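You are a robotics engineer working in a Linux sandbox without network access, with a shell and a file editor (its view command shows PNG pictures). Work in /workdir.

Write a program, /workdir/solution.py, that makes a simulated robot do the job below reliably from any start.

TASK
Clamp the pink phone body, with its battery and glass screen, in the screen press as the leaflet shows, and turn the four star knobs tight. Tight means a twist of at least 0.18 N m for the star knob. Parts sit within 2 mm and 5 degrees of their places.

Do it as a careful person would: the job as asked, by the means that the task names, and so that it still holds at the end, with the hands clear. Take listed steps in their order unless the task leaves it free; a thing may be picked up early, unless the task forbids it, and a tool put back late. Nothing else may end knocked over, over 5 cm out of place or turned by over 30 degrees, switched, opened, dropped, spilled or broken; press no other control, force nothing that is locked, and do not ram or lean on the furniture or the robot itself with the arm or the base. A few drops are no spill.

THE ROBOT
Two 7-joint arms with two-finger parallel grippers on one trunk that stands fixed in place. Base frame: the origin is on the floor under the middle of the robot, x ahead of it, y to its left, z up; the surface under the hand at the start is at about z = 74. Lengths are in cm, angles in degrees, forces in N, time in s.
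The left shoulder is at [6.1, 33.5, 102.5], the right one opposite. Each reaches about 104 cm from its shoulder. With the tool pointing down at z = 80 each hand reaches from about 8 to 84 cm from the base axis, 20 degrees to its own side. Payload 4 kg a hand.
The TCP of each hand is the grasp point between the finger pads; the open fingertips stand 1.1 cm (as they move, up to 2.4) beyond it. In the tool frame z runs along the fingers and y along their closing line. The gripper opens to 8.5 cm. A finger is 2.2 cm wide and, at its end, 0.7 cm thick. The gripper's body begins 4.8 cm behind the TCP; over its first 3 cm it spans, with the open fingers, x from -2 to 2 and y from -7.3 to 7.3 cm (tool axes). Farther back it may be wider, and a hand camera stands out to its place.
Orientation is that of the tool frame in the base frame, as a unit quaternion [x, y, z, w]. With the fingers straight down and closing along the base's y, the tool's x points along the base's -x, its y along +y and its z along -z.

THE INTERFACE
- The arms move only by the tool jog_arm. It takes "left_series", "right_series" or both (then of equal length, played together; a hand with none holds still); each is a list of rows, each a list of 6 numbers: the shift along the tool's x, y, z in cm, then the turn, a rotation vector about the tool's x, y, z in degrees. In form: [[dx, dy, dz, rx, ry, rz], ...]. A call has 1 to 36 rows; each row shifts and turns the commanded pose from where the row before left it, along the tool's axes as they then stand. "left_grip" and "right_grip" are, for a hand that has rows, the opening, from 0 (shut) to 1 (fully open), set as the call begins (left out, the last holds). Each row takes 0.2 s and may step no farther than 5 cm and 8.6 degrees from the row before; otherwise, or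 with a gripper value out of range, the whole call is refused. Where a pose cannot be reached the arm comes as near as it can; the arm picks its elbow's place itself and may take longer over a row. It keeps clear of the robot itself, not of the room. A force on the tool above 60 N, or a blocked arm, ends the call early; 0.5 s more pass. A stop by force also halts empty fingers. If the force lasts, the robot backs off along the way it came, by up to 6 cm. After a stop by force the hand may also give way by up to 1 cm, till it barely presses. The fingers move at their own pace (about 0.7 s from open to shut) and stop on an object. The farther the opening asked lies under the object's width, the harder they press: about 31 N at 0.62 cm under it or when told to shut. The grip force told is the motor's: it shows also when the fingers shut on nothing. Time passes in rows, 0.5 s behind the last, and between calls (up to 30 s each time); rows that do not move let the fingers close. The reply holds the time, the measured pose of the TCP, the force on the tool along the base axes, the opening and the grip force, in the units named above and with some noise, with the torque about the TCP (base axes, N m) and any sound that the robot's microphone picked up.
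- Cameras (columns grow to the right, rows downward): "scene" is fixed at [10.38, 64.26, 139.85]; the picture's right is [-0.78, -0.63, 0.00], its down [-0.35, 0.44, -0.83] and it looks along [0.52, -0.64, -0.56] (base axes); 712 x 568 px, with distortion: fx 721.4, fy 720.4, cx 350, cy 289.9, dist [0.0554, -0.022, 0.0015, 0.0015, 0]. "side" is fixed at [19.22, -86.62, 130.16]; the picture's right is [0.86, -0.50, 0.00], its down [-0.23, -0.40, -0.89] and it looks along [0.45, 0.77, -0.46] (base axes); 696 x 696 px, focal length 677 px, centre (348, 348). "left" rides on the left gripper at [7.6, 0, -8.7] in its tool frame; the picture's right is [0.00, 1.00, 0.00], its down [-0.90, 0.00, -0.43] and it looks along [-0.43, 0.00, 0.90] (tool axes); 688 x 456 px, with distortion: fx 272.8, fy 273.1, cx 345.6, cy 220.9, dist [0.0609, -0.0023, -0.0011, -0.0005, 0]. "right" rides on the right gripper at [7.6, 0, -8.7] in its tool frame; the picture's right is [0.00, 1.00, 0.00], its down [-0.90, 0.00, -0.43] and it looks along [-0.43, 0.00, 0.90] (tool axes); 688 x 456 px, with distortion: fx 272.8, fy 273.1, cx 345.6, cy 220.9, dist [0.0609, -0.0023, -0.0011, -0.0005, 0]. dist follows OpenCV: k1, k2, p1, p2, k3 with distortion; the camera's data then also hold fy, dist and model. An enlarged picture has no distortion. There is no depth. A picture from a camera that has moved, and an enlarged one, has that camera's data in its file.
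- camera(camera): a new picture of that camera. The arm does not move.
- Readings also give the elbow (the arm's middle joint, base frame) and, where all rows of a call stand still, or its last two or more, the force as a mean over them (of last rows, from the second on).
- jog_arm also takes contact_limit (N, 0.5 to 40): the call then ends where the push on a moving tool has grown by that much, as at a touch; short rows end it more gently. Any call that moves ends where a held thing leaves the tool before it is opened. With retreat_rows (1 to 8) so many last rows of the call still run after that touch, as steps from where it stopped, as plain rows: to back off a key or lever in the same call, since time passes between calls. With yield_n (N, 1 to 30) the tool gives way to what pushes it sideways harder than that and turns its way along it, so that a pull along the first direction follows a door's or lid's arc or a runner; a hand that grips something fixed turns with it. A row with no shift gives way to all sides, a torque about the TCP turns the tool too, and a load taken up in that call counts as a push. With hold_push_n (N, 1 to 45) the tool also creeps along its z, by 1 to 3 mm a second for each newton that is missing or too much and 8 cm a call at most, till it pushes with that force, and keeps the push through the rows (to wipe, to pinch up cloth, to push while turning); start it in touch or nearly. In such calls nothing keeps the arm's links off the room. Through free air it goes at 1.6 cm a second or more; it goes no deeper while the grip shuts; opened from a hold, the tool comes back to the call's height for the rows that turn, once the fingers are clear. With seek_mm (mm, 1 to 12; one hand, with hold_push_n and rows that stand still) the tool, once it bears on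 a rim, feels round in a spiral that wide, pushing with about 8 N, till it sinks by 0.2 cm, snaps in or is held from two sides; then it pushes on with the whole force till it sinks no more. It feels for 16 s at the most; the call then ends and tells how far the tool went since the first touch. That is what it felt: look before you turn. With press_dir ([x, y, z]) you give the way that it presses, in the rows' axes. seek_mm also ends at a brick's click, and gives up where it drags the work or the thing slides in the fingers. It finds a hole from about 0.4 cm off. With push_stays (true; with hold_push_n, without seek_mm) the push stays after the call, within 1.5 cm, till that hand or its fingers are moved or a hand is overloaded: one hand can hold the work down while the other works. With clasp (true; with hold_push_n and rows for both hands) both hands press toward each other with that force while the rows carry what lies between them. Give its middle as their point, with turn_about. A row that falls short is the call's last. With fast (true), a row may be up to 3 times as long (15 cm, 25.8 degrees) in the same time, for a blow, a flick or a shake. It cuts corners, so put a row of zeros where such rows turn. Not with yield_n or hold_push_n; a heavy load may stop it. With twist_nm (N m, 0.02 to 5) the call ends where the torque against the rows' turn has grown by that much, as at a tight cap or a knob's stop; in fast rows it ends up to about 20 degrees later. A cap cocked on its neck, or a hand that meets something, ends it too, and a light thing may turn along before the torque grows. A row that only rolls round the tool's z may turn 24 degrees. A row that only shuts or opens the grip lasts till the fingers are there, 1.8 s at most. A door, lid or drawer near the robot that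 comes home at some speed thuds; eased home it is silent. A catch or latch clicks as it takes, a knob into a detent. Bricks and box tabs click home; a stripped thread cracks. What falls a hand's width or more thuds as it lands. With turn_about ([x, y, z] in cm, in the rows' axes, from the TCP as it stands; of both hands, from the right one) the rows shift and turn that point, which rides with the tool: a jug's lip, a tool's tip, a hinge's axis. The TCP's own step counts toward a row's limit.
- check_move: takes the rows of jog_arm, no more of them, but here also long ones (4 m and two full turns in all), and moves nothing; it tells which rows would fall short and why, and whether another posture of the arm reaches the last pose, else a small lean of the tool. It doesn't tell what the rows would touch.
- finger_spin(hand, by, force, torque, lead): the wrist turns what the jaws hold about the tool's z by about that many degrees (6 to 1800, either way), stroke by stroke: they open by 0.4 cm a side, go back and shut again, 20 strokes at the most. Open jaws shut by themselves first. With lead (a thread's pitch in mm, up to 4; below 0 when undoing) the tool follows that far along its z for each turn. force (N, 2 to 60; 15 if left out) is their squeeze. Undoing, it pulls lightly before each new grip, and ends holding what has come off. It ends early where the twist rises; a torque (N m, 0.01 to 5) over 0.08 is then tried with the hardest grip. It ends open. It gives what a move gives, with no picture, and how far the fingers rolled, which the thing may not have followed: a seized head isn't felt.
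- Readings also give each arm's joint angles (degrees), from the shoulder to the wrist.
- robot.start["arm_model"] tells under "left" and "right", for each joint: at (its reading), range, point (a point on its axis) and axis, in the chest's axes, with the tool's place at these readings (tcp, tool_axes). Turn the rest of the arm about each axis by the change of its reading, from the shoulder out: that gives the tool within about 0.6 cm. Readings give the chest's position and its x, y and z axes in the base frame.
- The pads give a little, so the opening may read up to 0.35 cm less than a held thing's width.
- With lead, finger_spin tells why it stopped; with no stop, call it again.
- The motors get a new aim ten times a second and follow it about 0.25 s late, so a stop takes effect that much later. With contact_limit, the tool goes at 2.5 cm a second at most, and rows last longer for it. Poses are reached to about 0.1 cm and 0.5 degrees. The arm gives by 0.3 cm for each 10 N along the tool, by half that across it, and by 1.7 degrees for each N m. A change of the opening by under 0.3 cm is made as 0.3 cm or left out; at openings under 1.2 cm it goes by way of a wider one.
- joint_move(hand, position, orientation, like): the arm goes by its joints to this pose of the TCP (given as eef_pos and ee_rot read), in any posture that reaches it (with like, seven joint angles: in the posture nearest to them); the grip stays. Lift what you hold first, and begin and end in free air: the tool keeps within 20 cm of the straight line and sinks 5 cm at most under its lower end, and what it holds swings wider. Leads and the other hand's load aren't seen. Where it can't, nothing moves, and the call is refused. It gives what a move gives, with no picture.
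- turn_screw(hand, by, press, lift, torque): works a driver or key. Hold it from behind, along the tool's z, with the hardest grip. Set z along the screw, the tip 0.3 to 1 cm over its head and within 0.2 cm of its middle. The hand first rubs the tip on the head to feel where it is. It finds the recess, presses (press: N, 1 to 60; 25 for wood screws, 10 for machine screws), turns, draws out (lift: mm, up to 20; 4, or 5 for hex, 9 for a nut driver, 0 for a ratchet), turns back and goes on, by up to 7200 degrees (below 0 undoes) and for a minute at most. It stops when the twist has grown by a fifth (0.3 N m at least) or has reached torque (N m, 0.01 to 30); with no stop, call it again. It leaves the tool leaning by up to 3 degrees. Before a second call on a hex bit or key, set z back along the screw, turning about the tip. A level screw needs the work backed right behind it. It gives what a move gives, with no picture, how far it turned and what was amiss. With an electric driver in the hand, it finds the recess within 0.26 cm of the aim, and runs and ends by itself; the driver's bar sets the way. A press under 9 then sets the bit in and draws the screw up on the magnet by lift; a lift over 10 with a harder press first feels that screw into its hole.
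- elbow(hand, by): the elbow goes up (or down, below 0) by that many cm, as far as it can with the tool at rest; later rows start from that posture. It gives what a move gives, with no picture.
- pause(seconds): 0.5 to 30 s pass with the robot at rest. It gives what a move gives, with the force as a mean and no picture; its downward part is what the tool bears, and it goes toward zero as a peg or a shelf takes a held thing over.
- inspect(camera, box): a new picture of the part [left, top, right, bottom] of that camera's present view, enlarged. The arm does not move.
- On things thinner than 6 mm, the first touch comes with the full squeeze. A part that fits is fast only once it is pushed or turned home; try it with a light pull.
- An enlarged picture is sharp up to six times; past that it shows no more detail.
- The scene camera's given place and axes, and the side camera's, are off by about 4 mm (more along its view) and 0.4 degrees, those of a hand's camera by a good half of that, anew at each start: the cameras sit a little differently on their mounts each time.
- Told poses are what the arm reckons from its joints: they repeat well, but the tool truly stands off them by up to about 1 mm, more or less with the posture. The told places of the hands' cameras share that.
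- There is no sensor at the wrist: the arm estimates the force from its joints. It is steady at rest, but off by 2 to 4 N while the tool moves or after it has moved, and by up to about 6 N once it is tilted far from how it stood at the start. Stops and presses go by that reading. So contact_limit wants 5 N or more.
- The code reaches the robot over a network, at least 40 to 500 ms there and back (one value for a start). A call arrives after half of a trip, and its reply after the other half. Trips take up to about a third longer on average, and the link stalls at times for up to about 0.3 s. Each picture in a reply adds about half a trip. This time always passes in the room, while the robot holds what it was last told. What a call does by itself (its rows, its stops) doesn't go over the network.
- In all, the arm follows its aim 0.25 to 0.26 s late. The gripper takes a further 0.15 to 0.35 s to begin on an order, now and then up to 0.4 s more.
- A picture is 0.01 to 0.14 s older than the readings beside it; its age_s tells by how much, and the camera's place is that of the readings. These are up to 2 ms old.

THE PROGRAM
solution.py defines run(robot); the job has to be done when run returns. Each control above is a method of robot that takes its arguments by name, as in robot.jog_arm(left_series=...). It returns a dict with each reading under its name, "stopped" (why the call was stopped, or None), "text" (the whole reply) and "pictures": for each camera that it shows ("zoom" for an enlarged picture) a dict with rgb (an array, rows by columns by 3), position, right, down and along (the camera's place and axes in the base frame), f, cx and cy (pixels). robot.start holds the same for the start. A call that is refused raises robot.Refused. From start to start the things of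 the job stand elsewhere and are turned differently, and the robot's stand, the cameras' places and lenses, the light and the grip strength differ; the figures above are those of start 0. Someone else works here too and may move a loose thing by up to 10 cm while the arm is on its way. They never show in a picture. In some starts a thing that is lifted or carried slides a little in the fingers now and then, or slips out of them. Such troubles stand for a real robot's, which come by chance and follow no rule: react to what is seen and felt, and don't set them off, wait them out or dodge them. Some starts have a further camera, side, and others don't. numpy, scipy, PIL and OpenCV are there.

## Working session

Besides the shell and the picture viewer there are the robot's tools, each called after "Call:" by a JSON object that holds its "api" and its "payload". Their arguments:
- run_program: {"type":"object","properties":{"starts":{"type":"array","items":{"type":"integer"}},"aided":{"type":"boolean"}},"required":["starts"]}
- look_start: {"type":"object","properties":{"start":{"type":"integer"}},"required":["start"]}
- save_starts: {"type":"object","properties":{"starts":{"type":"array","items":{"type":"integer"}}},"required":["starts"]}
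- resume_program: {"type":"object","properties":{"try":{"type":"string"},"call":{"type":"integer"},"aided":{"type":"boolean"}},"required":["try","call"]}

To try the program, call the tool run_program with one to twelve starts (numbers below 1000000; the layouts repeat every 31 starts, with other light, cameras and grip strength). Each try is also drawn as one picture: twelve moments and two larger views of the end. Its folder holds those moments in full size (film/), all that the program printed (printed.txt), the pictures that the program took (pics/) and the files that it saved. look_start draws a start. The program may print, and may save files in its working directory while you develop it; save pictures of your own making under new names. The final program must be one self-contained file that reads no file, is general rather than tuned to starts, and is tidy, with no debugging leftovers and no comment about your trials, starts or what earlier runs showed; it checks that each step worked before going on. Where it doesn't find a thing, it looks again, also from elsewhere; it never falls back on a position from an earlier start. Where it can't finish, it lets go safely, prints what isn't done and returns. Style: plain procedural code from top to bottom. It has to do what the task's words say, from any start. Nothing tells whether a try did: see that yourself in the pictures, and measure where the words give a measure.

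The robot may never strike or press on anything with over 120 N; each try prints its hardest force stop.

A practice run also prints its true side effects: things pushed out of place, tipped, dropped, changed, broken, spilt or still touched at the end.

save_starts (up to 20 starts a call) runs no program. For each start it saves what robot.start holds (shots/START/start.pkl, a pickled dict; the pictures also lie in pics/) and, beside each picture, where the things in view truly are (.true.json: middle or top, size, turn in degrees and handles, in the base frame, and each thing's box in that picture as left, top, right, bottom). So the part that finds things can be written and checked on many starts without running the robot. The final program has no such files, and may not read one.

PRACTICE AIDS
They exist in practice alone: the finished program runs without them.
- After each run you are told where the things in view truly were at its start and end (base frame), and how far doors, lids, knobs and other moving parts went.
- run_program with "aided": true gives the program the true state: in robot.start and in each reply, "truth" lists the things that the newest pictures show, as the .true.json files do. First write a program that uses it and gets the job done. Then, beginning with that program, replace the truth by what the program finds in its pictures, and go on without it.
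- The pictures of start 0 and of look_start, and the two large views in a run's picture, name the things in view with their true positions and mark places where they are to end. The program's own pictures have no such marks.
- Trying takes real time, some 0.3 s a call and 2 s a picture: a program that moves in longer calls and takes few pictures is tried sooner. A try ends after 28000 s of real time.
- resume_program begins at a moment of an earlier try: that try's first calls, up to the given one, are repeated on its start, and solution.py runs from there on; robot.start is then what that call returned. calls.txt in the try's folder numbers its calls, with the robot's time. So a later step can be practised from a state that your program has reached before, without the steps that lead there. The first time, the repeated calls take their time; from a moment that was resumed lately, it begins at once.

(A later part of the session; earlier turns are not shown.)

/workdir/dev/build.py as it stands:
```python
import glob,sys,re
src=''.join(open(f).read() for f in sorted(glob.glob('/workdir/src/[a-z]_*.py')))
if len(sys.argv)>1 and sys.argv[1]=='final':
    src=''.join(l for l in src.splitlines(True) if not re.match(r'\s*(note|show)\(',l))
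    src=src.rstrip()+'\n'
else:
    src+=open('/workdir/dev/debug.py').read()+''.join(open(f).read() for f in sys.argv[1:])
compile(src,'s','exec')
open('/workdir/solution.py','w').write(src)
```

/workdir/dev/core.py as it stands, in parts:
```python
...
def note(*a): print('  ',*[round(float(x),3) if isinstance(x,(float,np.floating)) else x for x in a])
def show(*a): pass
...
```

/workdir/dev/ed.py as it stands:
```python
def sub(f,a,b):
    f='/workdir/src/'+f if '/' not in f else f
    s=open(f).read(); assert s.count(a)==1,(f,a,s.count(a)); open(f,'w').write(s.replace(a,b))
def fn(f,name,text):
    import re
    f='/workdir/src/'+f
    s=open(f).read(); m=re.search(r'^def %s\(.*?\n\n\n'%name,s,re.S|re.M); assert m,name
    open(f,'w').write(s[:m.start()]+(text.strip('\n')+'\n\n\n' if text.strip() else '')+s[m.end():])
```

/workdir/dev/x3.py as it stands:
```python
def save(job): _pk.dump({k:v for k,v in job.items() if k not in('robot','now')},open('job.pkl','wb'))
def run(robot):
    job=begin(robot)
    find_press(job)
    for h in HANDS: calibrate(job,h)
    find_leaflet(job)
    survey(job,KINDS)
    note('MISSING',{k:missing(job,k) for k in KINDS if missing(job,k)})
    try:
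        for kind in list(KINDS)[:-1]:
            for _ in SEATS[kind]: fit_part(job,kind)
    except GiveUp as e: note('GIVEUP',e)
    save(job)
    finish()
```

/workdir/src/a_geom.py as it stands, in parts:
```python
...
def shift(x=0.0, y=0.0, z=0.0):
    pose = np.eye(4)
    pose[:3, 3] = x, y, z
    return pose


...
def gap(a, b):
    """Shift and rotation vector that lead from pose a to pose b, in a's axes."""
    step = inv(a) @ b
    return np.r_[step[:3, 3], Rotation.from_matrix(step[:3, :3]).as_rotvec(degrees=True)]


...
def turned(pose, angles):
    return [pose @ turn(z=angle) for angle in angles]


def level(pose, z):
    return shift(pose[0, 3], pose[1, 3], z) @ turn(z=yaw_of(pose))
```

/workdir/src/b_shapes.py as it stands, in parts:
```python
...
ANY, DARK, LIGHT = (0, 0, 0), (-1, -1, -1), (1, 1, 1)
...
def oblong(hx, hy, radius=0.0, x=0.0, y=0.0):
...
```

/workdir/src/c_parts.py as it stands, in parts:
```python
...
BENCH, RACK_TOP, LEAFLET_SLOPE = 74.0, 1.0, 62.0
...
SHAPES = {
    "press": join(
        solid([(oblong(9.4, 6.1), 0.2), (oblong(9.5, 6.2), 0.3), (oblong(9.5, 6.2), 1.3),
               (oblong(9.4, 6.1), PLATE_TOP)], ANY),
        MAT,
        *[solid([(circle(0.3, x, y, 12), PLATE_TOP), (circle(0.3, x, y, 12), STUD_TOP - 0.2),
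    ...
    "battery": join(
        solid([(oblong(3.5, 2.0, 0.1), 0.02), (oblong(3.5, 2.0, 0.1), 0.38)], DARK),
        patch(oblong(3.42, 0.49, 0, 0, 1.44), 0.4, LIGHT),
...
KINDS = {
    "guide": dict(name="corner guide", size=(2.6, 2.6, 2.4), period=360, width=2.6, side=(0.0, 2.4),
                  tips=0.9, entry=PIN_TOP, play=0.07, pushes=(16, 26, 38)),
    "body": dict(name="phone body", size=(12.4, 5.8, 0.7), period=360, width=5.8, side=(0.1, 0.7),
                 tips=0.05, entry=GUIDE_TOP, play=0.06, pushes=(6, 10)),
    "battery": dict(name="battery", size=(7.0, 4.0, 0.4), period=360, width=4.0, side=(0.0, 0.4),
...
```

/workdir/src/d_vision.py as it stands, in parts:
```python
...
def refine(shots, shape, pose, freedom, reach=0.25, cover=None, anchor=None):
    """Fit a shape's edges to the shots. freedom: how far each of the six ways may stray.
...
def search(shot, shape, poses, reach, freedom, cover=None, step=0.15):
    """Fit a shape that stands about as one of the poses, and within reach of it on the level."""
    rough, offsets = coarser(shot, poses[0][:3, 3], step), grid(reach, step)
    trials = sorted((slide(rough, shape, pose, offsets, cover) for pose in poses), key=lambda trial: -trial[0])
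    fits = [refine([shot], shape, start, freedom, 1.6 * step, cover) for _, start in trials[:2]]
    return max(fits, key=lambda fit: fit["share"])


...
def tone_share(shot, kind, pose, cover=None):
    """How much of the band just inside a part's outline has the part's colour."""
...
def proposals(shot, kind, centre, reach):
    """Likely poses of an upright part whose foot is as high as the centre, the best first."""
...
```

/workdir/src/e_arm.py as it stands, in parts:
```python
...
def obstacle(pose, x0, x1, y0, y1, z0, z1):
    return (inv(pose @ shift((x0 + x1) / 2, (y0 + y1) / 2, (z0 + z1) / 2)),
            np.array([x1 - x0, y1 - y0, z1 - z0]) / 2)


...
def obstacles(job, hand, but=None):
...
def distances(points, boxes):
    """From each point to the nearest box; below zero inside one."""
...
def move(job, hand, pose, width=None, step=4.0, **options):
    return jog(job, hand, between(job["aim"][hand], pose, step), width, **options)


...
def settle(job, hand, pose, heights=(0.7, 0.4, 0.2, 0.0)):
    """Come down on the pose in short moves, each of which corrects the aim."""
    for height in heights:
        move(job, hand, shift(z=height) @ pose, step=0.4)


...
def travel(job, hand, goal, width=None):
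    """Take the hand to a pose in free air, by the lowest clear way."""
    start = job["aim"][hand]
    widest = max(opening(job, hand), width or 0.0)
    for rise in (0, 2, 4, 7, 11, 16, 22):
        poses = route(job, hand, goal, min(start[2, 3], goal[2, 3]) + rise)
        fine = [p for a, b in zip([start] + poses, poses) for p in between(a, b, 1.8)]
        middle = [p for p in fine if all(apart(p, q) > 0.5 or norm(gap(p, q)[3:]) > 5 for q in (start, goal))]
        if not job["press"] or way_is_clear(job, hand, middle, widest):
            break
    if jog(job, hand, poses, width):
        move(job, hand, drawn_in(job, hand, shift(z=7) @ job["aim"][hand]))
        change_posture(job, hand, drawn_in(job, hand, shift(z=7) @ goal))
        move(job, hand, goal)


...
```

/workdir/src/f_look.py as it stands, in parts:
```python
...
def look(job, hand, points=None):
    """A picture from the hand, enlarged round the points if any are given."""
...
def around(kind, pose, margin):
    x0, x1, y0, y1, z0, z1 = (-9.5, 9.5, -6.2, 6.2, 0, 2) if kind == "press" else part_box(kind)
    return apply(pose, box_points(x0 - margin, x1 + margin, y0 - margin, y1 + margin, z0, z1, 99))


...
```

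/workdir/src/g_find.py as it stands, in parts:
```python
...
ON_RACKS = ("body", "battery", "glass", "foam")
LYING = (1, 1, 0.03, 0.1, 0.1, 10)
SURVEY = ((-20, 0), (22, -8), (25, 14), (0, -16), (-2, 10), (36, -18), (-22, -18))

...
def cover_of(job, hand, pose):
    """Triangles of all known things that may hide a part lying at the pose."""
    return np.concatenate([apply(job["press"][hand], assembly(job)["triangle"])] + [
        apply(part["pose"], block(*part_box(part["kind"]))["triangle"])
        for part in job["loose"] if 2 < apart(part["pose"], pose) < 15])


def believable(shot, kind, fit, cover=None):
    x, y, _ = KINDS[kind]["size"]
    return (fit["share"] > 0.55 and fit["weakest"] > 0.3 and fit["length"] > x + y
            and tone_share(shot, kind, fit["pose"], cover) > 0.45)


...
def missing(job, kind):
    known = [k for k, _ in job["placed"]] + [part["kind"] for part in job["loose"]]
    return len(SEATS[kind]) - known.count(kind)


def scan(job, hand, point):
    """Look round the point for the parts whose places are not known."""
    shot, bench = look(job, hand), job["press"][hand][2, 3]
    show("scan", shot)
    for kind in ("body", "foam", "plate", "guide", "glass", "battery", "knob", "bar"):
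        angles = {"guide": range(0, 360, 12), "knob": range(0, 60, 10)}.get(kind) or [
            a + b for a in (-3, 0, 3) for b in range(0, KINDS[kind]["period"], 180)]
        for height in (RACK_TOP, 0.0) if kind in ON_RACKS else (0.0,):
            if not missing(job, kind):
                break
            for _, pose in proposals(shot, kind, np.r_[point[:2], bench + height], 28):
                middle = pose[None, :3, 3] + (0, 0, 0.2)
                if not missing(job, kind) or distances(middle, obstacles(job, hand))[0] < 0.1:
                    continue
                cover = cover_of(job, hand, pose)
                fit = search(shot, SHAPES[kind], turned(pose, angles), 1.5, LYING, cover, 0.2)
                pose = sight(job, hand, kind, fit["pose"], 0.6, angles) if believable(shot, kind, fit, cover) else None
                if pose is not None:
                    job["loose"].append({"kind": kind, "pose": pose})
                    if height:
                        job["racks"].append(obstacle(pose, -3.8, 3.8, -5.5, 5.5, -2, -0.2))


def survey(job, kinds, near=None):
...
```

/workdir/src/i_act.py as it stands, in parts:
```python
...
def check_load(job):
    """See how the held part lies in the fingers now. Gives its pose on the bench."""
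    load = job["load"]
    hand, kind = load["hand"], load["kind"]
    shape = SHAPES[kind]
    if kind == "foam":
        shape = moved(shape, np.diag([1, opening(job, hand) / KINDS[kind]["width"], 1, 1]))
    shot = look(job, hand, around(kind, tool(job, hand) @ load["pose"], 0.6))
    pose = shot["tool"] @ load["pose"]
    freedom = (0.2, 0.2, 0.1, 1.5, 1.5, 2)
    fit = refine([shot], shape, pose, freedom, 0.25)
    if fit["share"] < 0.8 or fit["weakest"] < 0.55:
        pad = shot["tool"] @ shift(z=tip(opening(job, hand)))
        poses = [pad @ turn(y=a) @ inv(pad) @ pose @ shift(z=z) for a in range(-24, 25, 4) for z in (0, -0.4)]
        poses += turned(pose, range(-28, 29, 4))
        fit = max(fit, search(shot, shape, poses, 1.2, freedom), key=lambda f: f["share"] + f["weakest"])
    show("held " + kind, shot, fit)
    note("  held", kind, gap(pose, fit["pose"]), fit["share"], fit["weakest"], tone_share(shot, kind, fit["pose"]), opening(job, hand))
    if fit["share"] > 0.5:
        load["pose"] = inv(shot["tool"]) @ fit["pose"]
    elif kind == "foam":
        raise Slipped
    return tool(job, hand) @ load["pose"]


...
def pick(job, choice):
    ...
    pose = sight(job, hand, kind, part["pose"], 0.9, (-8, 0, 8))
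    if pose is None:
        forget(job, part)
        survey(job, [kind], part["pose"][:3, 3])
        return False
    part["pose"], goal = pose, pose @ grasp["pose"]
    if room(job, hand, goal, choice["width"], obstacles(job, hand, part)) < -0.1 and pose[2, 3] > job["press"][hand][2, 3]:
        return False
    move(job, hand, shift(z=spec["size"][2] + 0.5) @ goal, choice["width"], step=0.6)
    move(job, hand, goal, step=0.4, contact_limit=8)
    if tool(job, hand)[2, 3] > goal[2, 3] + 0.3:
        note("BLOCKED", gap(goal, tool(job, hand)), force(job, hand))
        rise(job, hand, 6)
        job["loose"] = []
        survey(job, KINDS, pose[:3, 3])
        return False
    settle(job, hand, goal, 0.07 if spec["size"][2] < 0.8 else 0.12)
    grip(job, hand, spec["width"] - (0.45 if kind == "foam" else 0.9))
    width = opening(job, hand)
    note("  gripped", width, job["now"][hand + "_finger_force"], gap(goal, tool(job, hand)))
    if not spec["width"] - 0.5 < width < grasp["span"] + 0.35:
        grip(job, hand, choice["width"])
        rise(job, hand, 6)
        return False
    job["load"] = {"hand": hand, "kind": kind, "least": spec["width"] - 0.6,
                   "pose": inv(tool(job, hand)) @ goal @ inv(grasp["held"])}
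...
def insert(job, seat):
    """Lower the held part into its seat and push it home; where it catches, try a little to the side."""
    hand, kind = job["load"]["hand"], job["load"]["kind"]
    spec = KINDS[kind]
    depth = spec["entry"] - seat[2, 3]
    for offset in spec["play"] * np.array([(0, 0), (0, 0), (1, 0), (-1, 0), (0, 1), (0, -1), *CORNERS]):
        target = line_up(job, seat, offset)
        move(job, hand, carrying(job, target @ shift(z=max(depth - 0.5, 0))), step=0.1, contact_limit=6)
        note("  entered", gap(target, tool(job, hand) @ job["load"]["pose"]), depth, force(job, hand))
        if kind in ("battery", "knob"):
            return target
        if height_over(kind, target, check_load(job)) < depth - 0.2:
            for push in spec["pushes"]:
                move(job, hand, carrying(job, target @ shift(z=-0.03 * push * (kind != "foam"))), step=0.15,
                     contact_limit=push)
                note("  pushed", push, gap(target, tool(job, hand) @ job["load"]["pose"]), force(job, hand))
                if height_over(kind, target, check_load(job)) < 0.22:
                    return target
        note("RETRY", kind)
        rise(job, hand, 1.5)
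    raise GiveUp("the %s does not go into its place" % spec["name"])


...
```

View /workdir/view/a.png

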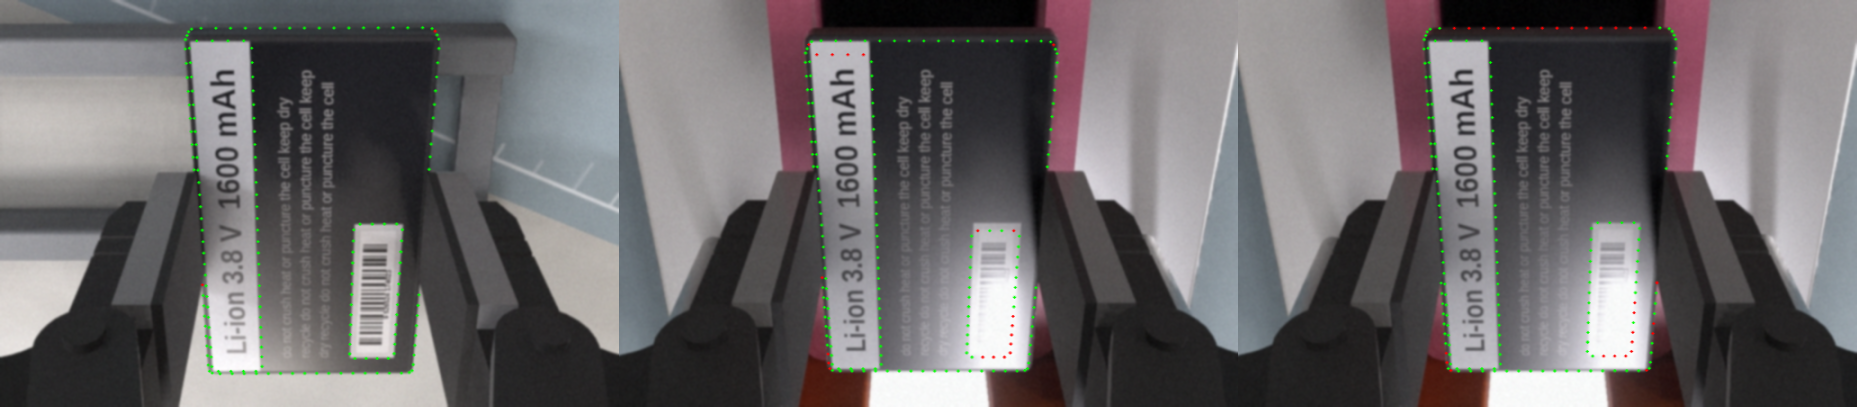

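```bash
cd /workdir && python - <<'EOF'
import sys;sys.path.insert(0,'dev')
from ed import *
sub('c_parts.py','(oblong(3.5, 2.0, 0.1), 0.38)], DARK)','(oblong(3.5, 2.0, 0.1), 0.38)], ANY)')
sub('i_act.py','''    fit = refine([shot], shape, pose, freedom, 0.25)
    if fit["share"] < 0.8''','''    fit = refine([shot], shape, pose, freedom, 0.25)
    unmoved = refine([shot], shape, pose, (0.05, 0.05, 0.03, 0.4, 0.4, 0.8), 0.08)
    if fit["share"] < 0.8''')
sub('i_act.py','''    show("held " + kind, shot, fit)
''','''    if fit["share"] < unmoved["share"] + 0.03:
        fit = unmoved
    show("held " + kind, shot, fit)
''')
sub('i_act.py','''    move(job, hand, shift(z=spec["size"][2] + 0.5) @ goal, choice["width"], step=0.6)
    move(job, hand, goal, step=0.4, contact_limit=8)
''','''    move(job, hand, shift(z=spec["size"][2] + 1.0) @ goal, choice["width"], step=0.6)
    settle(job, hand, shift(z=spec["size"][2] + 0.3) @ goal, (0.3, 0))
    move(job, hand, goal, step=0.3, contact_limit=8)
''')
sub('i_act.py','''    settle(job, hand, goal, 0.07 if spec["size"][2] < 0.8 else 0.12)
''','''    move(job, hand, goal)
''')
sub('i_act.py','step=0.1, contact_limit=6)\n        note("  entered"','step=0.1,\n             contact_limit=10 if kind == "guide" else 6)\n        note("  entered"')
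fn('g_find.py','sight','''
def supports(job, hand, kind):
    """The heights at which a part of this kind may lie."""
    return job["press"][hand][2, 3] + np.array([RACK_TOP, 0.0] if kind in ON_RACKS else [0.0])


def along_sight(shot, pose, z):
    """The pose at that height which the shot shows at the same place."""
    ray = pose[:3, 3] - shot["pose"][:3, 3]
    return shift(*(ray * (z - pose[2, 3]) / ray[2])) @ pose


def sight(job, hand, kind, pose, reach, angles):
    """Look closely for a part that lies near the pose. Gives its pose if it is there."""
    shot, cover = look(job, hand, around(kind, pose, reach + 0.5)), cover_of(job, hand, pose)
    fit = max((search(shot, SHAPES[kind], turned(along_sight(shot, pose, z), angles), reach, LYING, cover)
               for z in supports(job, hand, kind)), key=lambda fit: fit["share"])
    show("sight " + kind, shot, fit)
    note("  sight", kind, fit["pose"][:3, 3], gap(pose, fit["pose"]), fit["share"], fit["weakest"], fit["length"], tone_share(shot, kind, fit["pose"], cover))
    return level(fit["pose"], fit["pose"][2, 3]) if believable(shot, kind, fit, cover) else None
''')
fn('g_find.py','scan','''
def scan(job, hand, point):
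    """Look round the point for the parts whose places are not known."""
    shot = look(job, hand)
    show("scan", shot)
    for kind in ("body", "foam", "plate", "guide", "glass", "battery", "knob", "bar"):
        angles = {"guide": range(0, 360, 12), "knob": range(0, 60, 10)}.get(kind) or [
            a + b for a in (-3, 0, 3) for b in range(0, KINDS[kind]["period"], 180)]
        for z in supports(job, hand, kind):
            for _, pose in proposals(shot, kind, np.r_[point[:2], z], 28) if missing(job, kind) else []:
                middle = pose[None, :3, 3] + (0, 0, 0.2)
                if not missing(job, kind) or distances(middle, obstacles(job, hand))[0] < 0.1:
                    continue
                cover = cover_of(job, hand, pose)
                fit = search(shot, SHAPES[kind], turned(pose, angles), 1.5, LYING, cover, 0.2)
                if fit["share"] < 0.45 or tone_share(shot, kind, fit["pose"], cover) < 0.4:
                    continue
                pose = sight(job, hand, kind, fit["pose"], 0.9, angles)
                if pose is not None:
                    job["loose"].append({"kind": kind, "pose": pose})
                    if pose[2, 3] > job["press"][hand][2, 3] + RACK_TOP / 2:
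                        job["racks"].append(obstacle(pose, -3.8, 3.8, -5.5, 5.5, -2, -0.2))
''')
sub('g_find.py','LYING = (1, 1, 0.03, 0.1, 0.1, 10)','LYING = (1, 1, 0.012, 0.05, 0.05, 10)')
sub('g_find.py','SURVEY = ((-20, 0), (22, -8), (25, 14), (0, -16), (-2, 10), (36, -18), (-22, -18))','SURVEY = ((-22, 3), (-12, -16), (22, -8), (25, 14), (-2, 10), (36, -18), (8, -18), (-26, -14))')
EOF
python dev/build.py dev/x3.py
```

```text
(no output)
```

Call:
{"api": "run_program", "payload": {"starts": [0,2,10,5]}}

```text
start 0: the program ran to its end; ended at 636 s after 478 calls; force stops 0; side effects: none; picture: runs/011_start0/film.png
truly, at the start (base frame, cm): corner guide middle [84.9, -25.9, 75.2], turned -129.0 degrees; corner guide middle [75.4, 3.4, 75.2], turned 148.0 degrees; corner guide middle [72.1, -11.4, 75.2], turned 104.0 degrees; corner guide middle [49.2, -25.5, 75.2], turned 4.0 degrees; pink phone body middle [42.9, 14.2, 75.3], turned 25.0 degrees; slim battery middle [46.6, 6.0, 75.2], turned 25.0 degrees; glass screen middle [65.5, 28.4, 75.1], turned -8.0 degrees; foam pad middle [64.3, 19.5, 75.3], turned -8.0 degrees; pressure plate middle [57.4, -20.0, 74.5], turned -81.0 degrees; cross bar middle [69.1, -26.4, 74.5], turned -89.0 degrees; cross bar middle [85.5, -37.1, 74.5], turned -4.0 degrees; star knob middle [71.9, 10.3, 75.0], turned 109.0 degrees; star knob middle [56.1, -35.0, 75.0], turned 80.0 degrees; star knob middle [44.8, -16.8, 75.0], turned 60.0 degrees; star knob middle [71.6, -20.3, 75.0], turned 20.0 degrees; parts rest middle [44.7, 10.1, 74.5], turned -65.0 degrees
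truly, at the end (base frame, cm): corner guide middle [63.2, -6.0, 76.6], turned -90.0 degrees; corner guide middle [57.8, -6.0, 76.6], turned -180.0 degrees; corner guide middle [57.8, 6.0, 76.6], turned 90.0 degrees; corner guide middle [63.2, 6.0, 76.6], turned 0.0 degrees; pink phone body middle [60.5, -0.1, 75.9], turned -90.0 degrees; slim battery middle [60.6, 1.1, 76.2], turned -90.0 degrees; glass screen middle [60.6, 0.0, 76.5], turned -90.0 degrees; foam pad middle [60.4, 0.0, 77.0], turned -90.0 degrees; pressure plate middle [60.6, 0.1, 77.8], turned -90.0 degrees; cross bar middle [60.6, -3.6, 78.7], turned -90.0 degrees; cross bar middle [60.6, 3.5, 78.8], turned 90.0 degrees; star knob middle [71.9, 10.3, 75.0], turned 109.0 degrees; star knob middle [56.1, -35.0, 75.0], turned 80.0 degrees; star knob middle [44.8, -16.8, 75.0], turned 60.0 degrees; star knob middle [71.6, -20.3, 75.0], turned 20.0 degrees; press base middle [60.5, 0.0, 76.9], turned -90.0 degrees
[65 88s] MISSING {}; [114 157s] RETRY guide; [124 167s] RETRY guide; [202 272s] SLIPPED body [42.84 14.12 79.55]; [309 417s] RETRY foam; [321 429s] RETRY foam; [331 440s] RETRY foam; [343 452s] RETRY foam; [355 464s] RETRY foam cpu 39 real 619

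start 2: the program ran to its end; ended at 534 s after 495 calls; force stops 0; side effects: none; picture: runs/011_start2/film.png
truly, at the start (base frame, cm): corner guide middle [45.1, 15.2, 75.2], turned -165.0 degrees; corner guide middle [53.7, 17.0, 75.2], turned -45.0 degrees; corner guide middle [75.6, 18.4, 75.2], turned 59.0 degrees; corner guide middle [51.0, -9.8, 75.2], turned -170.0 degrees; pink phone body middle [51.1, 37.1, 75.3], turned 36.0 degrees; slim battery middle [56.4, 29.8, 75.2], turned 36.0 degrees; glass screen middle [69.1, 35.1, 75.1], turned -1.0 degrees; foam pad middle [69.0, 26.1, 75.3], turned -1.0 degrees; pressure plate middle [57.6, -23.0, 74.5], turned 52.0 degrees; cross bar middle [62.0, -6.2, 74.5], turned -92.0 degrees; cross bar middle [94.3, -19.0, 74.5], turned 49.0 degrees; star knob middle [44.9, -4.0, 75.0], turned -175.0 degrees; star knob middle [77.4, -1.0, 75.0], turned 52.0 degrees; star knob middle [67.6, -20.6, 75.0], turned -123.0 degrees; star knob middle [83.6, -32.4, 75.0], turned -151.0 degrees; parts rest middle [53.8, 33.5, 74.5], turned -54.0 degrees
truly, at the end (base frame, cm): corner guide middle [68.2, 4.0, 76.6], turned -90.0 degrees; corner guide middle [68.2, 16.0, 76.6], turned 0.0 degrees; corner guide middle [62.9, 16.0, 76.6], turned 90.0 degrees; corner guide middle [62.8, 4.0, 76.6], turned -180.0 degrees; pink phone body middle [65.6, 10.0, 75.9], turned -90.0 degrees; slim battery middle [65.6, 11.2, 76.2], turned -90.0 degrees; glass screen middle [65.6, 10.1, 76.6], turned -90.0 degrees; foam pad middle [65.4, 10.2, 77.4], turned -91.0 degrees; pressure plate middle [57.6, -23.0, 74.5], turned 52.0 degrees; cross bar middle [62.0, -6.2, 74.5], turned -92.0 degrees; cross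 bar middle [94.3, -19.0, 74.5], turned 49.0 degrees; star knob middle [44.9, -4.0, 75.0], turned -175.0 degrees; star knob middle [77.4, -1.0, 75.0], turned 52.0 degrees; star knob middle [67.6, -20.6, 75.0], turned -123.0 degrees; star knob middle [83.6, -32.4, 75.0], turned -151.0 degrees; press base middle [65.5, 10.0, 76.9], turned -90.0 degrees
[65 80s] MISSING {}; [253 317s] RETRY glass; [267 329s] RETRY glass; [281 341s] RETRY glass; [295 354s] RETRY glass; [309 366s] RETRY glass; [323 379s] RETRY glass; [337 393s] RETRY glass; [374 431s] RETRY foam; [386 441s] RETRY foam; [398 451s] RETRY foam; [410 462s] RETRY foam; [424 474s] RETRY foam; [438 486s] RETRY foam; [452 498s] RETRY foam; [466 509s] RETRY foam; [480 520s] RETRY foam; [494 532s] RETRY foam; [495 534s] GIVEUP the foam pad does not go into its place cpu 36 real 606

start 10: the program ran to its end; ended at 701 s after 475 calls; force stops 0; side effects: press pad is still touched; picture: runs/011_start10/film.png
truly, at the start (base frame, cm): corner guide middle [82.4, 10.4, 75.2], turned -92.0 degrees; corner guide middle [82.7, -7.4, 75.2], turned -152.0 degrees; corner guide middle [83.8, -39.2, 75.2], turned 110.0 degrees; corner guide middle [49.7, -32.3, 75.2], turned -164.0 degrees; pink phone body middle [51.7, 13.8, 75.3], turned 20.0 degrees; slim battery middle [54.8, 5.3, 75.2], turned 20.0 degrees; glass screen middle [72.8, 21.8, 75.1], turned -8.0 degrees; foam pad middle [71.5, 12.9, 75.3], turned -8.0 degrees; pressure plate middle [56.5, -13.4, 74.5], turned 111.0 degrees; cross bar middle [76.4, -19.5, 74.5], turned 89.0 degrees; cross bar middle [63.7, -30.5, 74.5], turned -84.0 degrees; star knob middle [66.8, -35.5, 75.0], turned -116.0 degrees; star knob middle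 [49.0, -26.3, 75.0], turned -116.0 degrees; star knob middle [75.1, -31.0, 75.0], turned 105.0 degrees; star knob middle [74.6, -38.4, 75.0], turned 99.0 degrees; parts rest middle [53.3, 9.5, 74.5], turned -70.0 degrees
truly, at the end (base frame, cm): corner guide middle [73.2, 1.0, 76.6], turned 0.0 degrees; corner guide middle [73.2, -11.0, 76.6], turned -90.0 degrees; corner guide middle [67.8, 1.0, 76.6], turned 90.0 degrees; corner guide middle [67.8, -11.0, 76.6], turned 180.0 degrees; pink phone body middle [70.6, -5.0, 75.9], turned -90.0 degrees; slim battery middle [70.6, -3.8, 76.3], turned -90.0 degrees; glass screen middle [70.5, -5.0, 76.7], turned -90.0 degrees; foam pad middle [70.4, -5.1, 78.4], turned -90.0 degrees; pressure plate middle [56.5, -13.4, 74.5], turned 111.0 degrees; cross bar middle [76.4, -19.5, 74.5], turned 89.0 degrees; cross bar middle [63.7, -30.5, 74.5], turned -84.0 degrees; star knob middle [66.8, -35.5, 75.0], turned -116.0 degrees; star knob middle [49.0, -26.3, 75.0], turned -116.0 degrees; star knob middle [75.1, -31.0, 75.0], turned 105.0 degrees; star knob middle [74.6, -38.4, 75.0], turned 99.0 degrees; press base middle [70.5, -5.0, 76.9], turned -90.0 degrees
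[64 95s] MISSING {}; [83 130s] RETRY guide; [93 142s] RETRY guide; [103 154s] RETRY guide; [113 166s] RETRY guide; [123 178s] RETRY guide; [158 229s] RETRY guide; [329 513s] RETRY glass; [366 566s] RETRY foam; [378 580s] RETRY foam; [390 595s] RETRY foam; [402 609s] RETRY foam; [414 623s] RETRY foam; [426 639s] RETRY foam; [438 653s] RETRY foam; [450 668s] RETRY foam; [462 682s] RETRY foam; [474 699s] RETRY foam; [475 701s] GIVEUP the foam pad does not go into its place cpu 30 real 697

start 5: the program ran to its end; ended at 535 s after 330 calls; force stops 0; side effects: none; picture: runs/011_start5/film.png
truly, at the start (base frame, cm): corner guide middle [41.6, -25.4, 75.2], turned -6.0 degrees; corner guide middle [40.9, 5.9, 75.2], turned 179.0 degrees; corner guide middle [73.5, -18.4, 75.2], turned 69.0 degrees; corner guide middle [49.5, 1.6, 75.2], turned -164.0 degrees; pink phone body middle [42.4, 30.2, 75.3], turned 14.0 degrees; slim battery middle [44.6, 21.5, 75.2], turned 14.0 degrees; glass screen middle [69.5, 40.0, 75.1], turned -2.0 degrees; foam pad middle [69.2, 31.0, 75.3], turned -2.0 degrees; pressure plate middle [64.0, -23.5, 74.5], turned -67.0 degrees; cross bar middle [72.7, 18.7, 74.5], turned -15.0 degrees; cross bar middle [82.8, -19.0, 74.5], turned 155.0 degrees; star knob middle [58.6, -10.0, 75.0], turned 122.0 degrees; star knob middle [43.1, -14.8, 75.0], turned -162.0 degrees; star knob middle [72.9, -2.4, 75.0], turned -99.0 degrees; star knob middle [46.1, -24.4, 75.0], turned -98.0 degrees; purple cell middle [52.4, -36.5, 77.6], turned -90.0 degrees
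truly, at the end (base frame, cm): corner guide middle [63.2, 16.0, 76.6], turned 0.0 degrees; corner guide middle [63.2, 4.0, 76.6], turned -90.0 degrees; corner guide middle [57.8, 15.9, 76.6], turned 90.0 degrees; corner guide middle [57.8, 4.0, 76.6], turned -180.0 degrees; pink phone body middle [60.6, 10.0, 75.9], turned -90.0 degrees; slim battery middle [60.6, 11.2, 76.4], turned -90.0 degrees; glass screen middle [60.4, 10.0, 76.7], turned -90.0 degrees; foam pad middle [69.2, 31.0, 75.3], turned -2.0 degrees; pressure plate middle [64.0, -23.5, 74.5], turned -67.0 degrees; cross bar middle [72.7, 18.7, 74.5], turned -15.0 degrees; cross bar middle [82.8, -19.0, 74.5], turned 155.0 degrees; star knob middle [58.6, -10.0, 75.0], turned 122.0 degrees; star knob middle [43.1, -14.8, 75.0], turned -162.0 degrees; star knob middle [72.9, -2.4, 75.0], turned -99.0 degrees; star knob middle [46.1, -24.4, 75.0], turned -98.0 degrees; purple cell middle [52.4, -44.5, 77.6], turned -90.0 degrees
[69 90s] MISSING {}; [239 338s] SLIPPED glass [60.8  10.09 78.77]; [330 534s] GIVEUP the glass screen could not be fetched cpu 52 real 466
```

```bash
cd /workdir && grep -n "" runs/011_start2/log.txt | sed -n '/PLAN body/,/\[400 /p' | cut -d: -f2- | cut -c1-130 | sed 's/  */ /g' | head -120
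```

```text
[183 232s] PLAN body left 180 0 7.2 [51.2 37.21 74.93] False
[185 236s] sight body [51.14 37.12 74.97] [-0.1 -0.04 0.04 0. 0.04 -0.17] 0.93 0.86 62.57 0.98
[191 244s] gripped 5.8 18.7 [ 0.03 0.04 0.03 -0.04 0.11 -0.3 ]
[193 245s] held body [ 0.02 -0.06 0.02 0.04 -0.23 -0.01] 0.95 0.91 0.88 5.8
[195 250s] held body [-0.01 -0. -0.01 0.06 0.09 0.09] 0.76 0.71 0.72 5.8
[196 250s] press [-0.01 -0.04 0.02 -0.14 0.11 -0.08] 0.76 0.74 103.13
[200 254s] hover [-0.02 -0. 2.4 -0.06 -0.12 -0.03] [1. 1.1 0.8]
[201 256s] entered [-0.03 0.01 1.72 -0.06 -0.12 -0.03] 2.2 [0.8 1.8 1. ]
[202 256s] held body [ 0. 0. 0. 0.06 -0.03 -0.04] 0.75 0.57 0.72 5.8
[203 259s] pushed 6 [ 0.05 0.08 0.05 0.33 -0.15 -0.07] [-1.4 1.2 3.3]
[204 259s] held body [ 0. 0. 0. 0.04 -0.07 0. ] 0.64 0.15 0.7 5.8
[207 263s] press [ 0. -0.01 0.03 -0.04 0.14 -0.08] 0.74 0.67 134.89
[208 263s] PLACED body [-0.02 0.04 0.03 0.4 -0.22 0.07] 0.79 0.48 0.86
[208 263s] PLAN battery left 180 0 5.4 [56.49 29.9 74.93] False
[210 268s] sight battery [56.43 29.83 74.94] [-0.1 -0.02 0.01 0. 0. -0.03] 0.91 0.89 46.09 0.71
[216 275s] gripped 3.99 23.2 [ 0.05 0.03 -0.03 0.04 0.25 -0. ]
[218 276s] held battery [-0.02 -0.04 0.01 0.1 -0.01 0.05] 0.93 0.89 0.73 3.99
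[220 281s] held battery [-0. 0.01 -0. 0.06 0.05 -0.16] 0.81 0.72 0.53 3.99
[221 281s] press [-0.02 0.02 0.05 0. -0.01 -0.01] 0.81 0.5 37.61
[225 285s] hover [-0.01 0.07 0.69 -0.14 0.24 0.01] [ 0.6 0.7 -0.3]
[226 287s] entered [ 0.02 0.02 0.25 -0.06 0.32 0.01] 0.4 [0.4 1. 3.7]
[229 290s] press [-0.01 0.07 0.07 0.01 0.04 0.02] 0.77 0.51 58.97
[230 290s] PLACED battery [-0.07 0.04 0.12 -0.05 0.69 0.32] 0.89 0.89 0.53
[230 290s] PLAN glass left 180 0 7.2 [69.24 35.2 74.94] False
[232 294s] sight glass [69.08 35.15 74.94] [-0.16 -0.05 0. 0. -0. -0.07] 0.88 0.83 44.95 1.0
[238 302s] gripped 5.8 19.7 [ 0.02 0. -0. 0. 0.11 -0.3 ]
[240 303s] held glass [ 0.02 -0.02 -0.01 0.15 0.18 0.04] 0.96 0.96 1.0 5.8
[242 307s] held glass [ 0. 0. 0.03 0.13 -0.14 0.06] 0.86 0.72 0.76 5.8
[243 307s] press [ 0.02 -0.06 0. -0.08 0.09 -0.08] 0.75 0.72 101.74
[247 310s] hover [ 0.01 0.04 1.69 -0.14 -0.24 -0. ] [-0.1 0.5 0.1]
[248 312s] entered [-0.03 0. 0.93 -0.22 -0.16 -0. ] 1.5 [0.4 0.2 0.5]
[249 312s] held glass [ 0.01 0.01 0.01 -0.06 -0.08 -0.12] 0.84 0.79 0.75 5.8
[250 315s] <jog_arm> stopped in row 8 (left hand): the force on the tool changed by as much as was asked; the commanded pose no
[250 315s] pushed 6 [ 0.04 0.07 0.3 -0.2 -0.16 -0.12] [ 0. -0.4 1.1]
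[251 315s] held glass [-0. -0. -0. -0.14 -0.01 0.03] 0.77 0.56 0.78 5.8
[252 317s] pushed 8 [ 0.06 0.09 0.28 0.23 -0.08 -0.1 ] [-1.9 -0.6 7.4]
[253 317s] held glass [-0. -0. 0. -0.12 0. 0. ] 0.74 0.52 0.79 5.8
[253 317s] RETRY glass
[256 319s] held glass [-0.01 -0. 0. 0.36 0.03 0.09] 0.86 0.73 0.76 5.8
[257 319s] press [-0.02 -0.06 0.02 0.04 0.09 -0.16] 0.75 0.61 99.47
[261 323s] hover [ 0.02 -0.01 1.64 -0.39 0.36 0.07] [ 0.8 0.5 -0.6]
[262 325s] entered [-0.02 -0.01 0.99 -0.39 0.36 0.07] 1.5 [ 0. -0.2 -0.5]
[263 325s] held glass [ 0. 0.01 -0. -0.15 -0.06 -0.12] 0.86 0.78 0.75 5.8
[264 328s] pushed 6 [ 0.04 0.1 0.21 0.11 0.14 -0.05] [-1.5 0.7 4.2]
[265 328s] held glass [ 0. -0. -0. -0.21 0.04 0.04] 0.73 0.49 0.78 5.8
[266 329s] pushed 8 [ 0.04 0.1 0.21 0.14 0.26 -0.02] [-0.9 0.9 5.2]
[267 329s] held glass [ 0. 0. 0. -0.16 -0.02 0.01] 0.74 0.5 0.79 5.8
[267 329s] RETRY glass
[270 331s] held glass [-0.01 -0. -0. 0.43 0.05 0.08] 0.85 0.72 0.76 5.8
[271 331s] press [ 0.01 -0.05 0.02 0.06 0.07 -0.17] 0.73 0.62 99.78
[275 335s] hover [-0.01 0.02 1.67 0.15 0.4 0.09] [ 1. -0.2 0.2]
[276 337s] entered [-0.01 0.08 0.97 0.15 0.4 0.09] 1.5 [0.3 0.1 1. ]
[277 337s] held glass [ 0. 0. 0.01 0.14 -0.04 -0.07] 0.84 0.71 0.76 5.8
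[278 340s] <jog_arm> stopped in row 8 (left hand): the force on the tool changed by as much as was asked; the commanded pose no
[278 340s] pushed 6 [ 0.01 0.03 0.23 -0.12 0.27 0.01] [0.3 0.3 1.6]
[279 340s] held glass [ 0. 0. -0.01 -0.23 -0. -0.03] 0.74 0.49 0.79 5.8
[280 341s] pushed 8 [ 0.03 0.07 0.22 -0.27 0.19 0.15] [-1.1 1. 6.8]
[281 341s] held glass [ 0. -0. 0.01 -0.26 0. 0.01] 0.75 0.5 0.79 5.8
[281 341s] RETRY glass
[284 344s] held glass [-0.01 -0. -0. 0.33 -0.04 0.09] 0.86 0.7 0.76 5.8
[285 344s] press [-0. -0.06 0.01 0.04 0.07 -0.05] 0.73 0.57 98.65
[289 348s] hover [-0. 0.01 1.67 0.06 -0.1 -0.04] [ 0.3 0.1 -0.1]
[290 350s] entered [ 0.03 0.02 1.02 -0.02 -0.02 -0.04] 1.5 [ 0.7 0.6 -0.3]
[291 350s] held glass [ 0. 0. 0. 0. -0.08 -0.08] 0.84 0.73 0.75 5.8
[292 352s] <jog_arm> stopped in row 8 (left hand): the force on the tool changed by as much as was asked; the commanded pose no
[292 352s] pushed 6 [0. 0.07 0.24 0.15 0.07 0.04] [0.4 0.1 0.8]
[293 352s] held glass [ 0. 0. -0.01 -0.31 -0.04 -0. ] 0.78 0.74 0.78 5.8
[294 354s] pushed 8 [ 0.01 0.11 0.22 0.16 0.03 -0.05] [-0.2 0.3 6.9]
[295 354s] held glass [-0. -0. 0. -0.17 0.02 0.07] 0.78 0.65 0.79 5.8
[295 354s] RETRY glass
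[298 356s] held glass [-0. -0. 0.01 0.39 0.14 0.07] 0.85 0.66 0.76 5.8
[299 356s] press [-0.02 -0.03 -0. 0. 0.08 -0.08] 0.74 0.59 97.84
[303 360s] hover [-0.04 0.01 1.65 -0.07 0.02 0.04] [ 0.2 1.6 -0.5]
[304 362s] entered [ 0.02 0.01 1. -0.07 0.02 0.04] 1.5 [-0.3 0.1 0. ]
[305 362s] held glass [ 0.01 0. -0. -0.09 -0.11 -0.13] 0.84 0.77 0.76 5.8
[306 365s] <jog_arm> stopped in row 8 (left hand): the force on the tool changed by as much as was asked; the commanded pose no
[306 365s] pushed 6 [ 0.08 0.01 0.25 -0.24 -0. -0.08] [-0.8 -0.7 0.4]
[307 365s] held glass [-0. 0. 0. -0.14 0.04 0.01] 0.77 0.55 0.78 5.8
[308 366s] pushed 8 [ 0.09 0.03 0.24 -0.22 0.03 0.09] [-3.3 0.5 7.1]
[309 366s] held glass [-0. -0. 0. -0.09 0. 0.01] 0.77 0.54 0.78 5.8
[309 366s] RETRY glass
[312 369s] held glass [-0.01 -0. -0. 0.32 0.04 0.06] 0.86 0.71 0.76 5.8
[313 369s] press [-0.01 -0.06 0.01 -0.02 0.12 -0.07] 0.73 0.59 101.05
[317 373s] hover [-0.01 0.01 1.73 -0.13 0.04 -0.01] [-0.1 -0.3 -0.9]
[318 375s] entered [ 0.02 0. 0.97 -0.13 0.04 -0.01] 1.5 [ 0.5 -0.9 -1.5]
[319 375s] held glass [ 0.01 0. 0.01 -0.04 -0.04 -0.1 ] 0.86 0.77 0.75 5.8
[320 378s] <jog_arm> stopped in row 8 (left hand): the force on the tool changed by as much as was asked; the commanded pose no
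[320 378s] pushed 6 [ 0.05 0.06 0.23 -0.16 -0. -0.12] [0.4 0.7 0.1]
[321 378s] held glass [-0. 0. -0.01 -0.13 0.04 0. ] 0.74 0.55 0.78 5.8
[322 379s] pushed 8 [ 0.07 0.11 0.21 0.03 0.04 -0.12] [0.2 0.6 6.2]
[323 379s] held glass [-0. -0. -0. -0.13 0.02 0.01] 0.74 0.52 0.79 5.8
[323 379s] RETRY glass
[326 382s] held glass [-0.01 -0.01 0. 0.28 0.01 0.13] 0.87 0.71 0.77 5.8
[327 382s] press [-0. -0.05 0.01 0.04 0.08 -0.15] 0.74 0.64 99.91
[331 386s] hover [-0.03 0.07 1.7 0.05 0.04 0.11] [-0.7 1. 0.1]
[332 388s] entered [0. 0.03 1.01 0.05 0.04 0.11] 1.5 [-0.2 1.4 -0.8]
[333 388s] held glass [-0. 0. 0. 0.25 -0.27 -0.1 ] 0.85 0.73 0.75 5.8
[334 391s] <jog_arm> stopped in row 8 (left hand): the force on the tool changed by as much as was asked; the commanded pose no
[334 391s] pushed 6 [0. 0.06 0.23 0.37 0.01 0.18] [-1.3 1. -0.8]
[335 391s] held glass [ 0. -0. -0. -0.16 -0.04 0.02] 0.75 0.51 0.79 5.8
[336 393s] <jog_arm> stopped in row 4 (left hand): the force on the tool changed by as much as was asked; the commanded pose no
[336 393s] pushed 8 [-0. 0.05 0.22 -0.27 -0.04 0.11] [-1.4 0.7 -0.5]
[337 393s] held glass [ 0. 0. 0. -0.21 -0.04 -0.01] 0.78 0.56 0.78 5.8
[337 393s] RETRY glass
[340 395s] held glass [-0.01 -0.01 0.01 0.31 0.14 0.1 ] 0.85 0.64 0.76 5.8
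[341 395s] press [-0.01 -0.04 0.03 0. 0.09 -0.07] 0.72 0.58 98.28
[345 399s] hover [-0.01 -0.01 1.67 -0.14 0.05 0.21] [ 0.4 -0.2 -0.1]
[346 401s] entered [ 0.03 0.01 1.03 -0.14 0.05 0.21] 1.5 [0.9 0.4 0.6]
[347 401s] held glass [-0. 0. -0. 0.08 -0.04 -0.12] 0.83 0.7 0.75 5.8
[348 404s] <jog_arm> stopped in row 8 (left hand): the force on the tool changed by as much as was asked; the commanded pose no
[348 404s] pushed 6 [-0.02 0.02 0.18 -0.05 0.01 0.09] [1.3 0.6 1.3]
[349 404s] held glass [ 0.01 0. -0. -0.2 -0.1 0.02] 0.79 0.69 0.78 5.8
[352 407s] press [ 0.01 -0.05 0.03 -0.03 0.11 -0.02] 0.71 0.61 143.03
[353 407s] PLACED glass [-0.07 0.09 0.15 -0.15 -0.15 -0.06] 0.87 0.69 0.81
[353 407s] PLAN foam left 180 0 7.1 [69.13 26.18 74.95] False
[355 411s] sight foam [69.04 26.1 74.94] [-0.09 -0.09 -0.01 0. -0.01 0.01] 0.85 0.85 35.97 1.0
[361 419s] gripped 5.31 2.5 [ 0.05 0.03 -0.12 0.23 0.11 0.03]
[363 420s] held foam [ 0.01 -0.04 0.04 0.12 -0.46 -0.06] 0.91 0.88 1.0 5.27
[365 424s] held foam [ 0.01 0.01 0.01 0.07 -0.08 0.01] 0.85 0.81 0.87 5.27
[366 424s] press [-0.01 -0.05 0. -0.01 0.03 -0.08] 0.72 0.6 93.72
```

```bash
cd /workdir && sed -n '/PLAN guide/,/\[136 /p' runs/011_start10/log.txt | cut -c1-130 | sed 's/  */ /g' | head -50; sed -n '/PLAN battery/,/\[245 /p' runs/011_start5/log.txt | cut -c1-130 | sed 's/  */ /g' | head -30
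```

```text
[64 95s] PLAN guide right 0 0 4.0 [ 49.75 -32.16 73.92] False
[66 105s] sight guide [ 49.72 -32.29 73.92] [ 0.06 0.11 0. -0. -0.01 -0.44] 0.95 0.92 18.27 1.0
[72 116s] gripped 2.6 24.1 [-0.02 -0.02 -0.07 -0.03 0.23 0.23]
[74 118s] held guide [ 0.1 -0.03 -0.06 -0.55 -0.49 -0.28] 0.94 0.9 1.0 2.6
[76 122s] held guide [ 0. -0.01 -0. -0.07 -0.1 -0.04] 0.93 0.89 1.0 2.6
[77 122s] press [ 0.01 0.06 0.08 0.19 0.13 -0.02] 0.89 0.88 117.81
[81 128s] hover [ 0.03 0.04 1.1 -0.09 -0.06 0.04] [-1.1 0.3 -1.3]
[82 130s] entered [-0.02 -0.02 0.78 -0.2 -0.06 0.05] 0.9 [-2.6 -1. 4.6]
[83 130s] held guide [ 0.01 -0. -0. -0.06 -0.02 0.06] 0.95 0.88 1.0 2.6
[83 130s] RETRY guide
[86 134s] held guide [ 0. -0. -0. 0.01 -0. -0.01] 0.94 0.9 1.0 2.6
[87 134s] press [-0. 0.06 0.06 0.19 0.13 -0.05] 0.9 0.9 116.83
[91 140s] hover [-0.02 0.02 1.05 -0.01 -0.21 0.11] [-0.8 0.8 -0.4]
[92 142s] entered [-0.06 0.06 0.77 -0.13 -0.21 0.12] 0.9 [-2.5 0.1 6. ]
[93 142s] held guide [ 0. -0. -0. -0.08 -0.04 0.08] 0.95 0.87 1.0 2.6
[93 142s] RETRY guide
[96 146s] held guide [ 0. 0. -0. 0. -0.04 -0.04] 0.93 0.89 1.0 2.6
[97 146s] press [ 0.01 0.06 0.06 0.21 0.12 -0.04] 0.88 0.88 116.92
[101 152s] hover [ 0.06 -0.04 1.09 -0.1 -0.3 0.15] [0.4 1.1 1. ]
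[102 154s] entered [-0.04 -0.01 0.76 -0.22 -0.18 0.15] 0.9 [-1.6 0.1 7.3]
[103 154s] held guide [ 0. -0. -0. -0.06 -0.03 0.12] 0.97 0.9 1.0 2.6
[103 154s] RETRY guide
[106 158s] held guide [ 0. 0. -0. 0.01 -0.01 -0.01] 0.93 0.87 1.0 2.6
[107 158s] press [ 0.01 0.05 0.05 0.19 0.14 -0.03] 0.89 0.88 117.09
[111 164s] hover [ 0. 0.04 1.02 0.43 -0.08 -0.21] [-0.2 0.4 -0.5]
[112 166s] entered [-0.07 0. 0.8 0.31 -0.08 -0.21] 0.9 [-2.4 -0.1 5.6]
[113 166s] held guide [ 0. -0. -0. -0.04 -0. 0.09] 0.92 0.88 1.0 2.6
[113 166s] RETRY guide
[116 169s] held guide [ 0. 0. -0. -0.01 0.04 -0.13] 0.94 0.91 1.0 2.6
[117 169s] press [ 0. 0.06 0.07 0.2 0.15 -0.05] 0.89 0.88 117.57
[121 176s] hover [ 0.04 -0.03 1.04 -0.18 -0.17 0.24] [ 0.1 -0.4 0.2]
[122 178s] entered [-0.03 -0.05 0.78 -0.41 -0.17 0.24] 0.9 [-1.1 -0.3 5.5]
[123 178s] held guide [ 0. -0. -0. -0.05 -0.03 0.13] 0.95 0.86 1.0 2.6
[123 178s] RETRY guide
[126 181s] held guide [ 0. 0. -0. 0.01 0.01 -0.09] 0.93 0.87 1.0 2.6
[127 181s] press [ 0. 0.04 0.06 0.19 0.14 -0.05] 0.9 0.89 117.34
[131 187s] hover [-0. 0.03 1.12 0.35 -0.07 -0.18] [0.2 0.8 0.4]
[132 190s] entered [ 0. 0.04 0.4 0.35 -0.07 -0.18] 0.9 [-0.6 0.5 -0.2]
[133 190s] held guide [ 0. 0.01 -0. 0.19 -0.04 0.13] 0.91 0.9 1.0 2.6
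[134 193s] pushed 16 [-0.01 0.02 -0.13 -0.15 0.01 -0.05] [-5.6 -1.2 7.6]
[135 193s] held guide [-0.09 0.02 0.06 0.48 1.2 0.59] 0.88 0.86 1.0 2.6
[138 198s] press [-0.01 0.05 0.04 0.11 0.05 -0.02] 0.85 0.81 150.6
[139 198s] PLACED guide [-0.02 -0.01 -0.03 -0.04 -0.03 0.19] 0.92 0.91 1.0
[139 198s] PLAN guide right 0 20 4.0 [82.81 -7.18 74.01] False
[141 204s] sight guide [82.72 -7.4 73.92] [ 0.18 0.15 -0.09 -0. 0. 0.09] 0.95 0.95 18.27 1.0
[147 214s] gripped 2.6 25.6 [ 0.03 -0.02 -0.09 -0.16 0.02 0.1 ]
[149 216s] held guide [ 0.05 -0.02 -0.01 -0.21 0.06 0.39] 0.93 0.89 1.0 2.6
[151 220s] held guide [ 0. -0. -0.01 -0.2 0.05 -0.04] 0.97 0.96 1.0 2.6
[152 220s] press [-0.04 0.03 0.03 -0.1 -0.09 0.07] 0.82 0.76 128.57
[156 227s] hover [ 0.05 -0.04 1.09 0.02 0.26 0.04] [-0.6 0.3 -2.2]
[197 280s] PLAN battery left 180 0 5.4 [44.53 21.5 74.85] False
[199 285s] sight battery [44.55 21.52 74.86] [ 0.03 0.01 0.01 0. 0.01 -0.1 ] 0.87 0.77 46.09 0.71
[205 294s] gripped 3.99 36.2 [-0.02 0.04 0.04 -0.24 0.09 0.11]
[207 295s] held battery [ 0.04 -0.06 -0.01 -0.04 0.14 -0.1 ] 0.93 0.9 0.73 3.99
[209 300s] held battery [ 0. 0. 0. -0.03 0.07 -0.1 ] 0.82 0.75 0.54 3.99
[210 300s] press [-0.07 0.09 -0. 0. -0. -0.06] 0.81 0.5 37.49
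[214 304s] hover [-0.03 -0.02 0.6 -0.09 -0.2 0.03] [-2. -1.3 -0.4]
[215 306s] <jog_arm> stopped in row 6 (left hand): the force on the tool changed by as much as was asked; the commanded pose no
[215 306s] entered [-0.04 0.04 0.33 -0. -0.12 0.03] 0.4 [-1.3 -1.6 0.4]
[218 310s] press [-0.04 0.1 0.05 0.01 0.03 -0.09] 0.75 0.48 60.66
[219 310s] PLACED battery [-0.11 0.06 0.09 0.59 0.62 0.46] 0.9 0.9 0.54
[219 310s] PLAN glass left 180 0 7.2 [69.49 40.09 74.85] False
[221 315s] sight glass [69.44 40.02 74.85] [-0.05 -0.07 0. -0. -0.01 -0.12] 0.88 0.84 44.95 1.0
[227 323s] gripped 5.81 35.9 [-0.03 0.01 -0.11 -0.23 -0.11 0.03]
[229 325s] held glass [-0.01 -0.04 -0.05 0.02 0.49 -0.16] 0.93 0.91 1.0 5.81
[231 329s] held glass [ 0. 0. 0.01 -0.2 -0.12 0.11] 0.85 0.74 0.74 5.81
[232 329s] press [-0.04 -0.01 -0.05 -0.14 0.06 -0.07] 0.77 0.64 99.83
[236 334s] hover [-0.04 0.04 1.69 -0.14 0.1 -0.12] [-2.3 -1.3 -1.5]
[237 336s] entered [-0.02 -0.03 1. -0.14 0.1 -0.12] 1.5 [-2.5 -1.5 -0.8]
[238 336s] held glass [ 0.04 0.02 0.03 -0.16 -0.06 -0.2 ] 0.82 0.79 0.72 5.81
[239 338s] <jog_arm> stopped in row 6 (left hand): the held thing left the tool; the commanded pose is now the measured one
[239 338s] SLIPPED glass [60.8 10.09 78.77]
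[245 347s] sight glass [69.34 37.94 73.86] [-0.43 -0.18 -1.01 -0.01 -0. 0.08] 0.72 0.14 30.48 0.39
```

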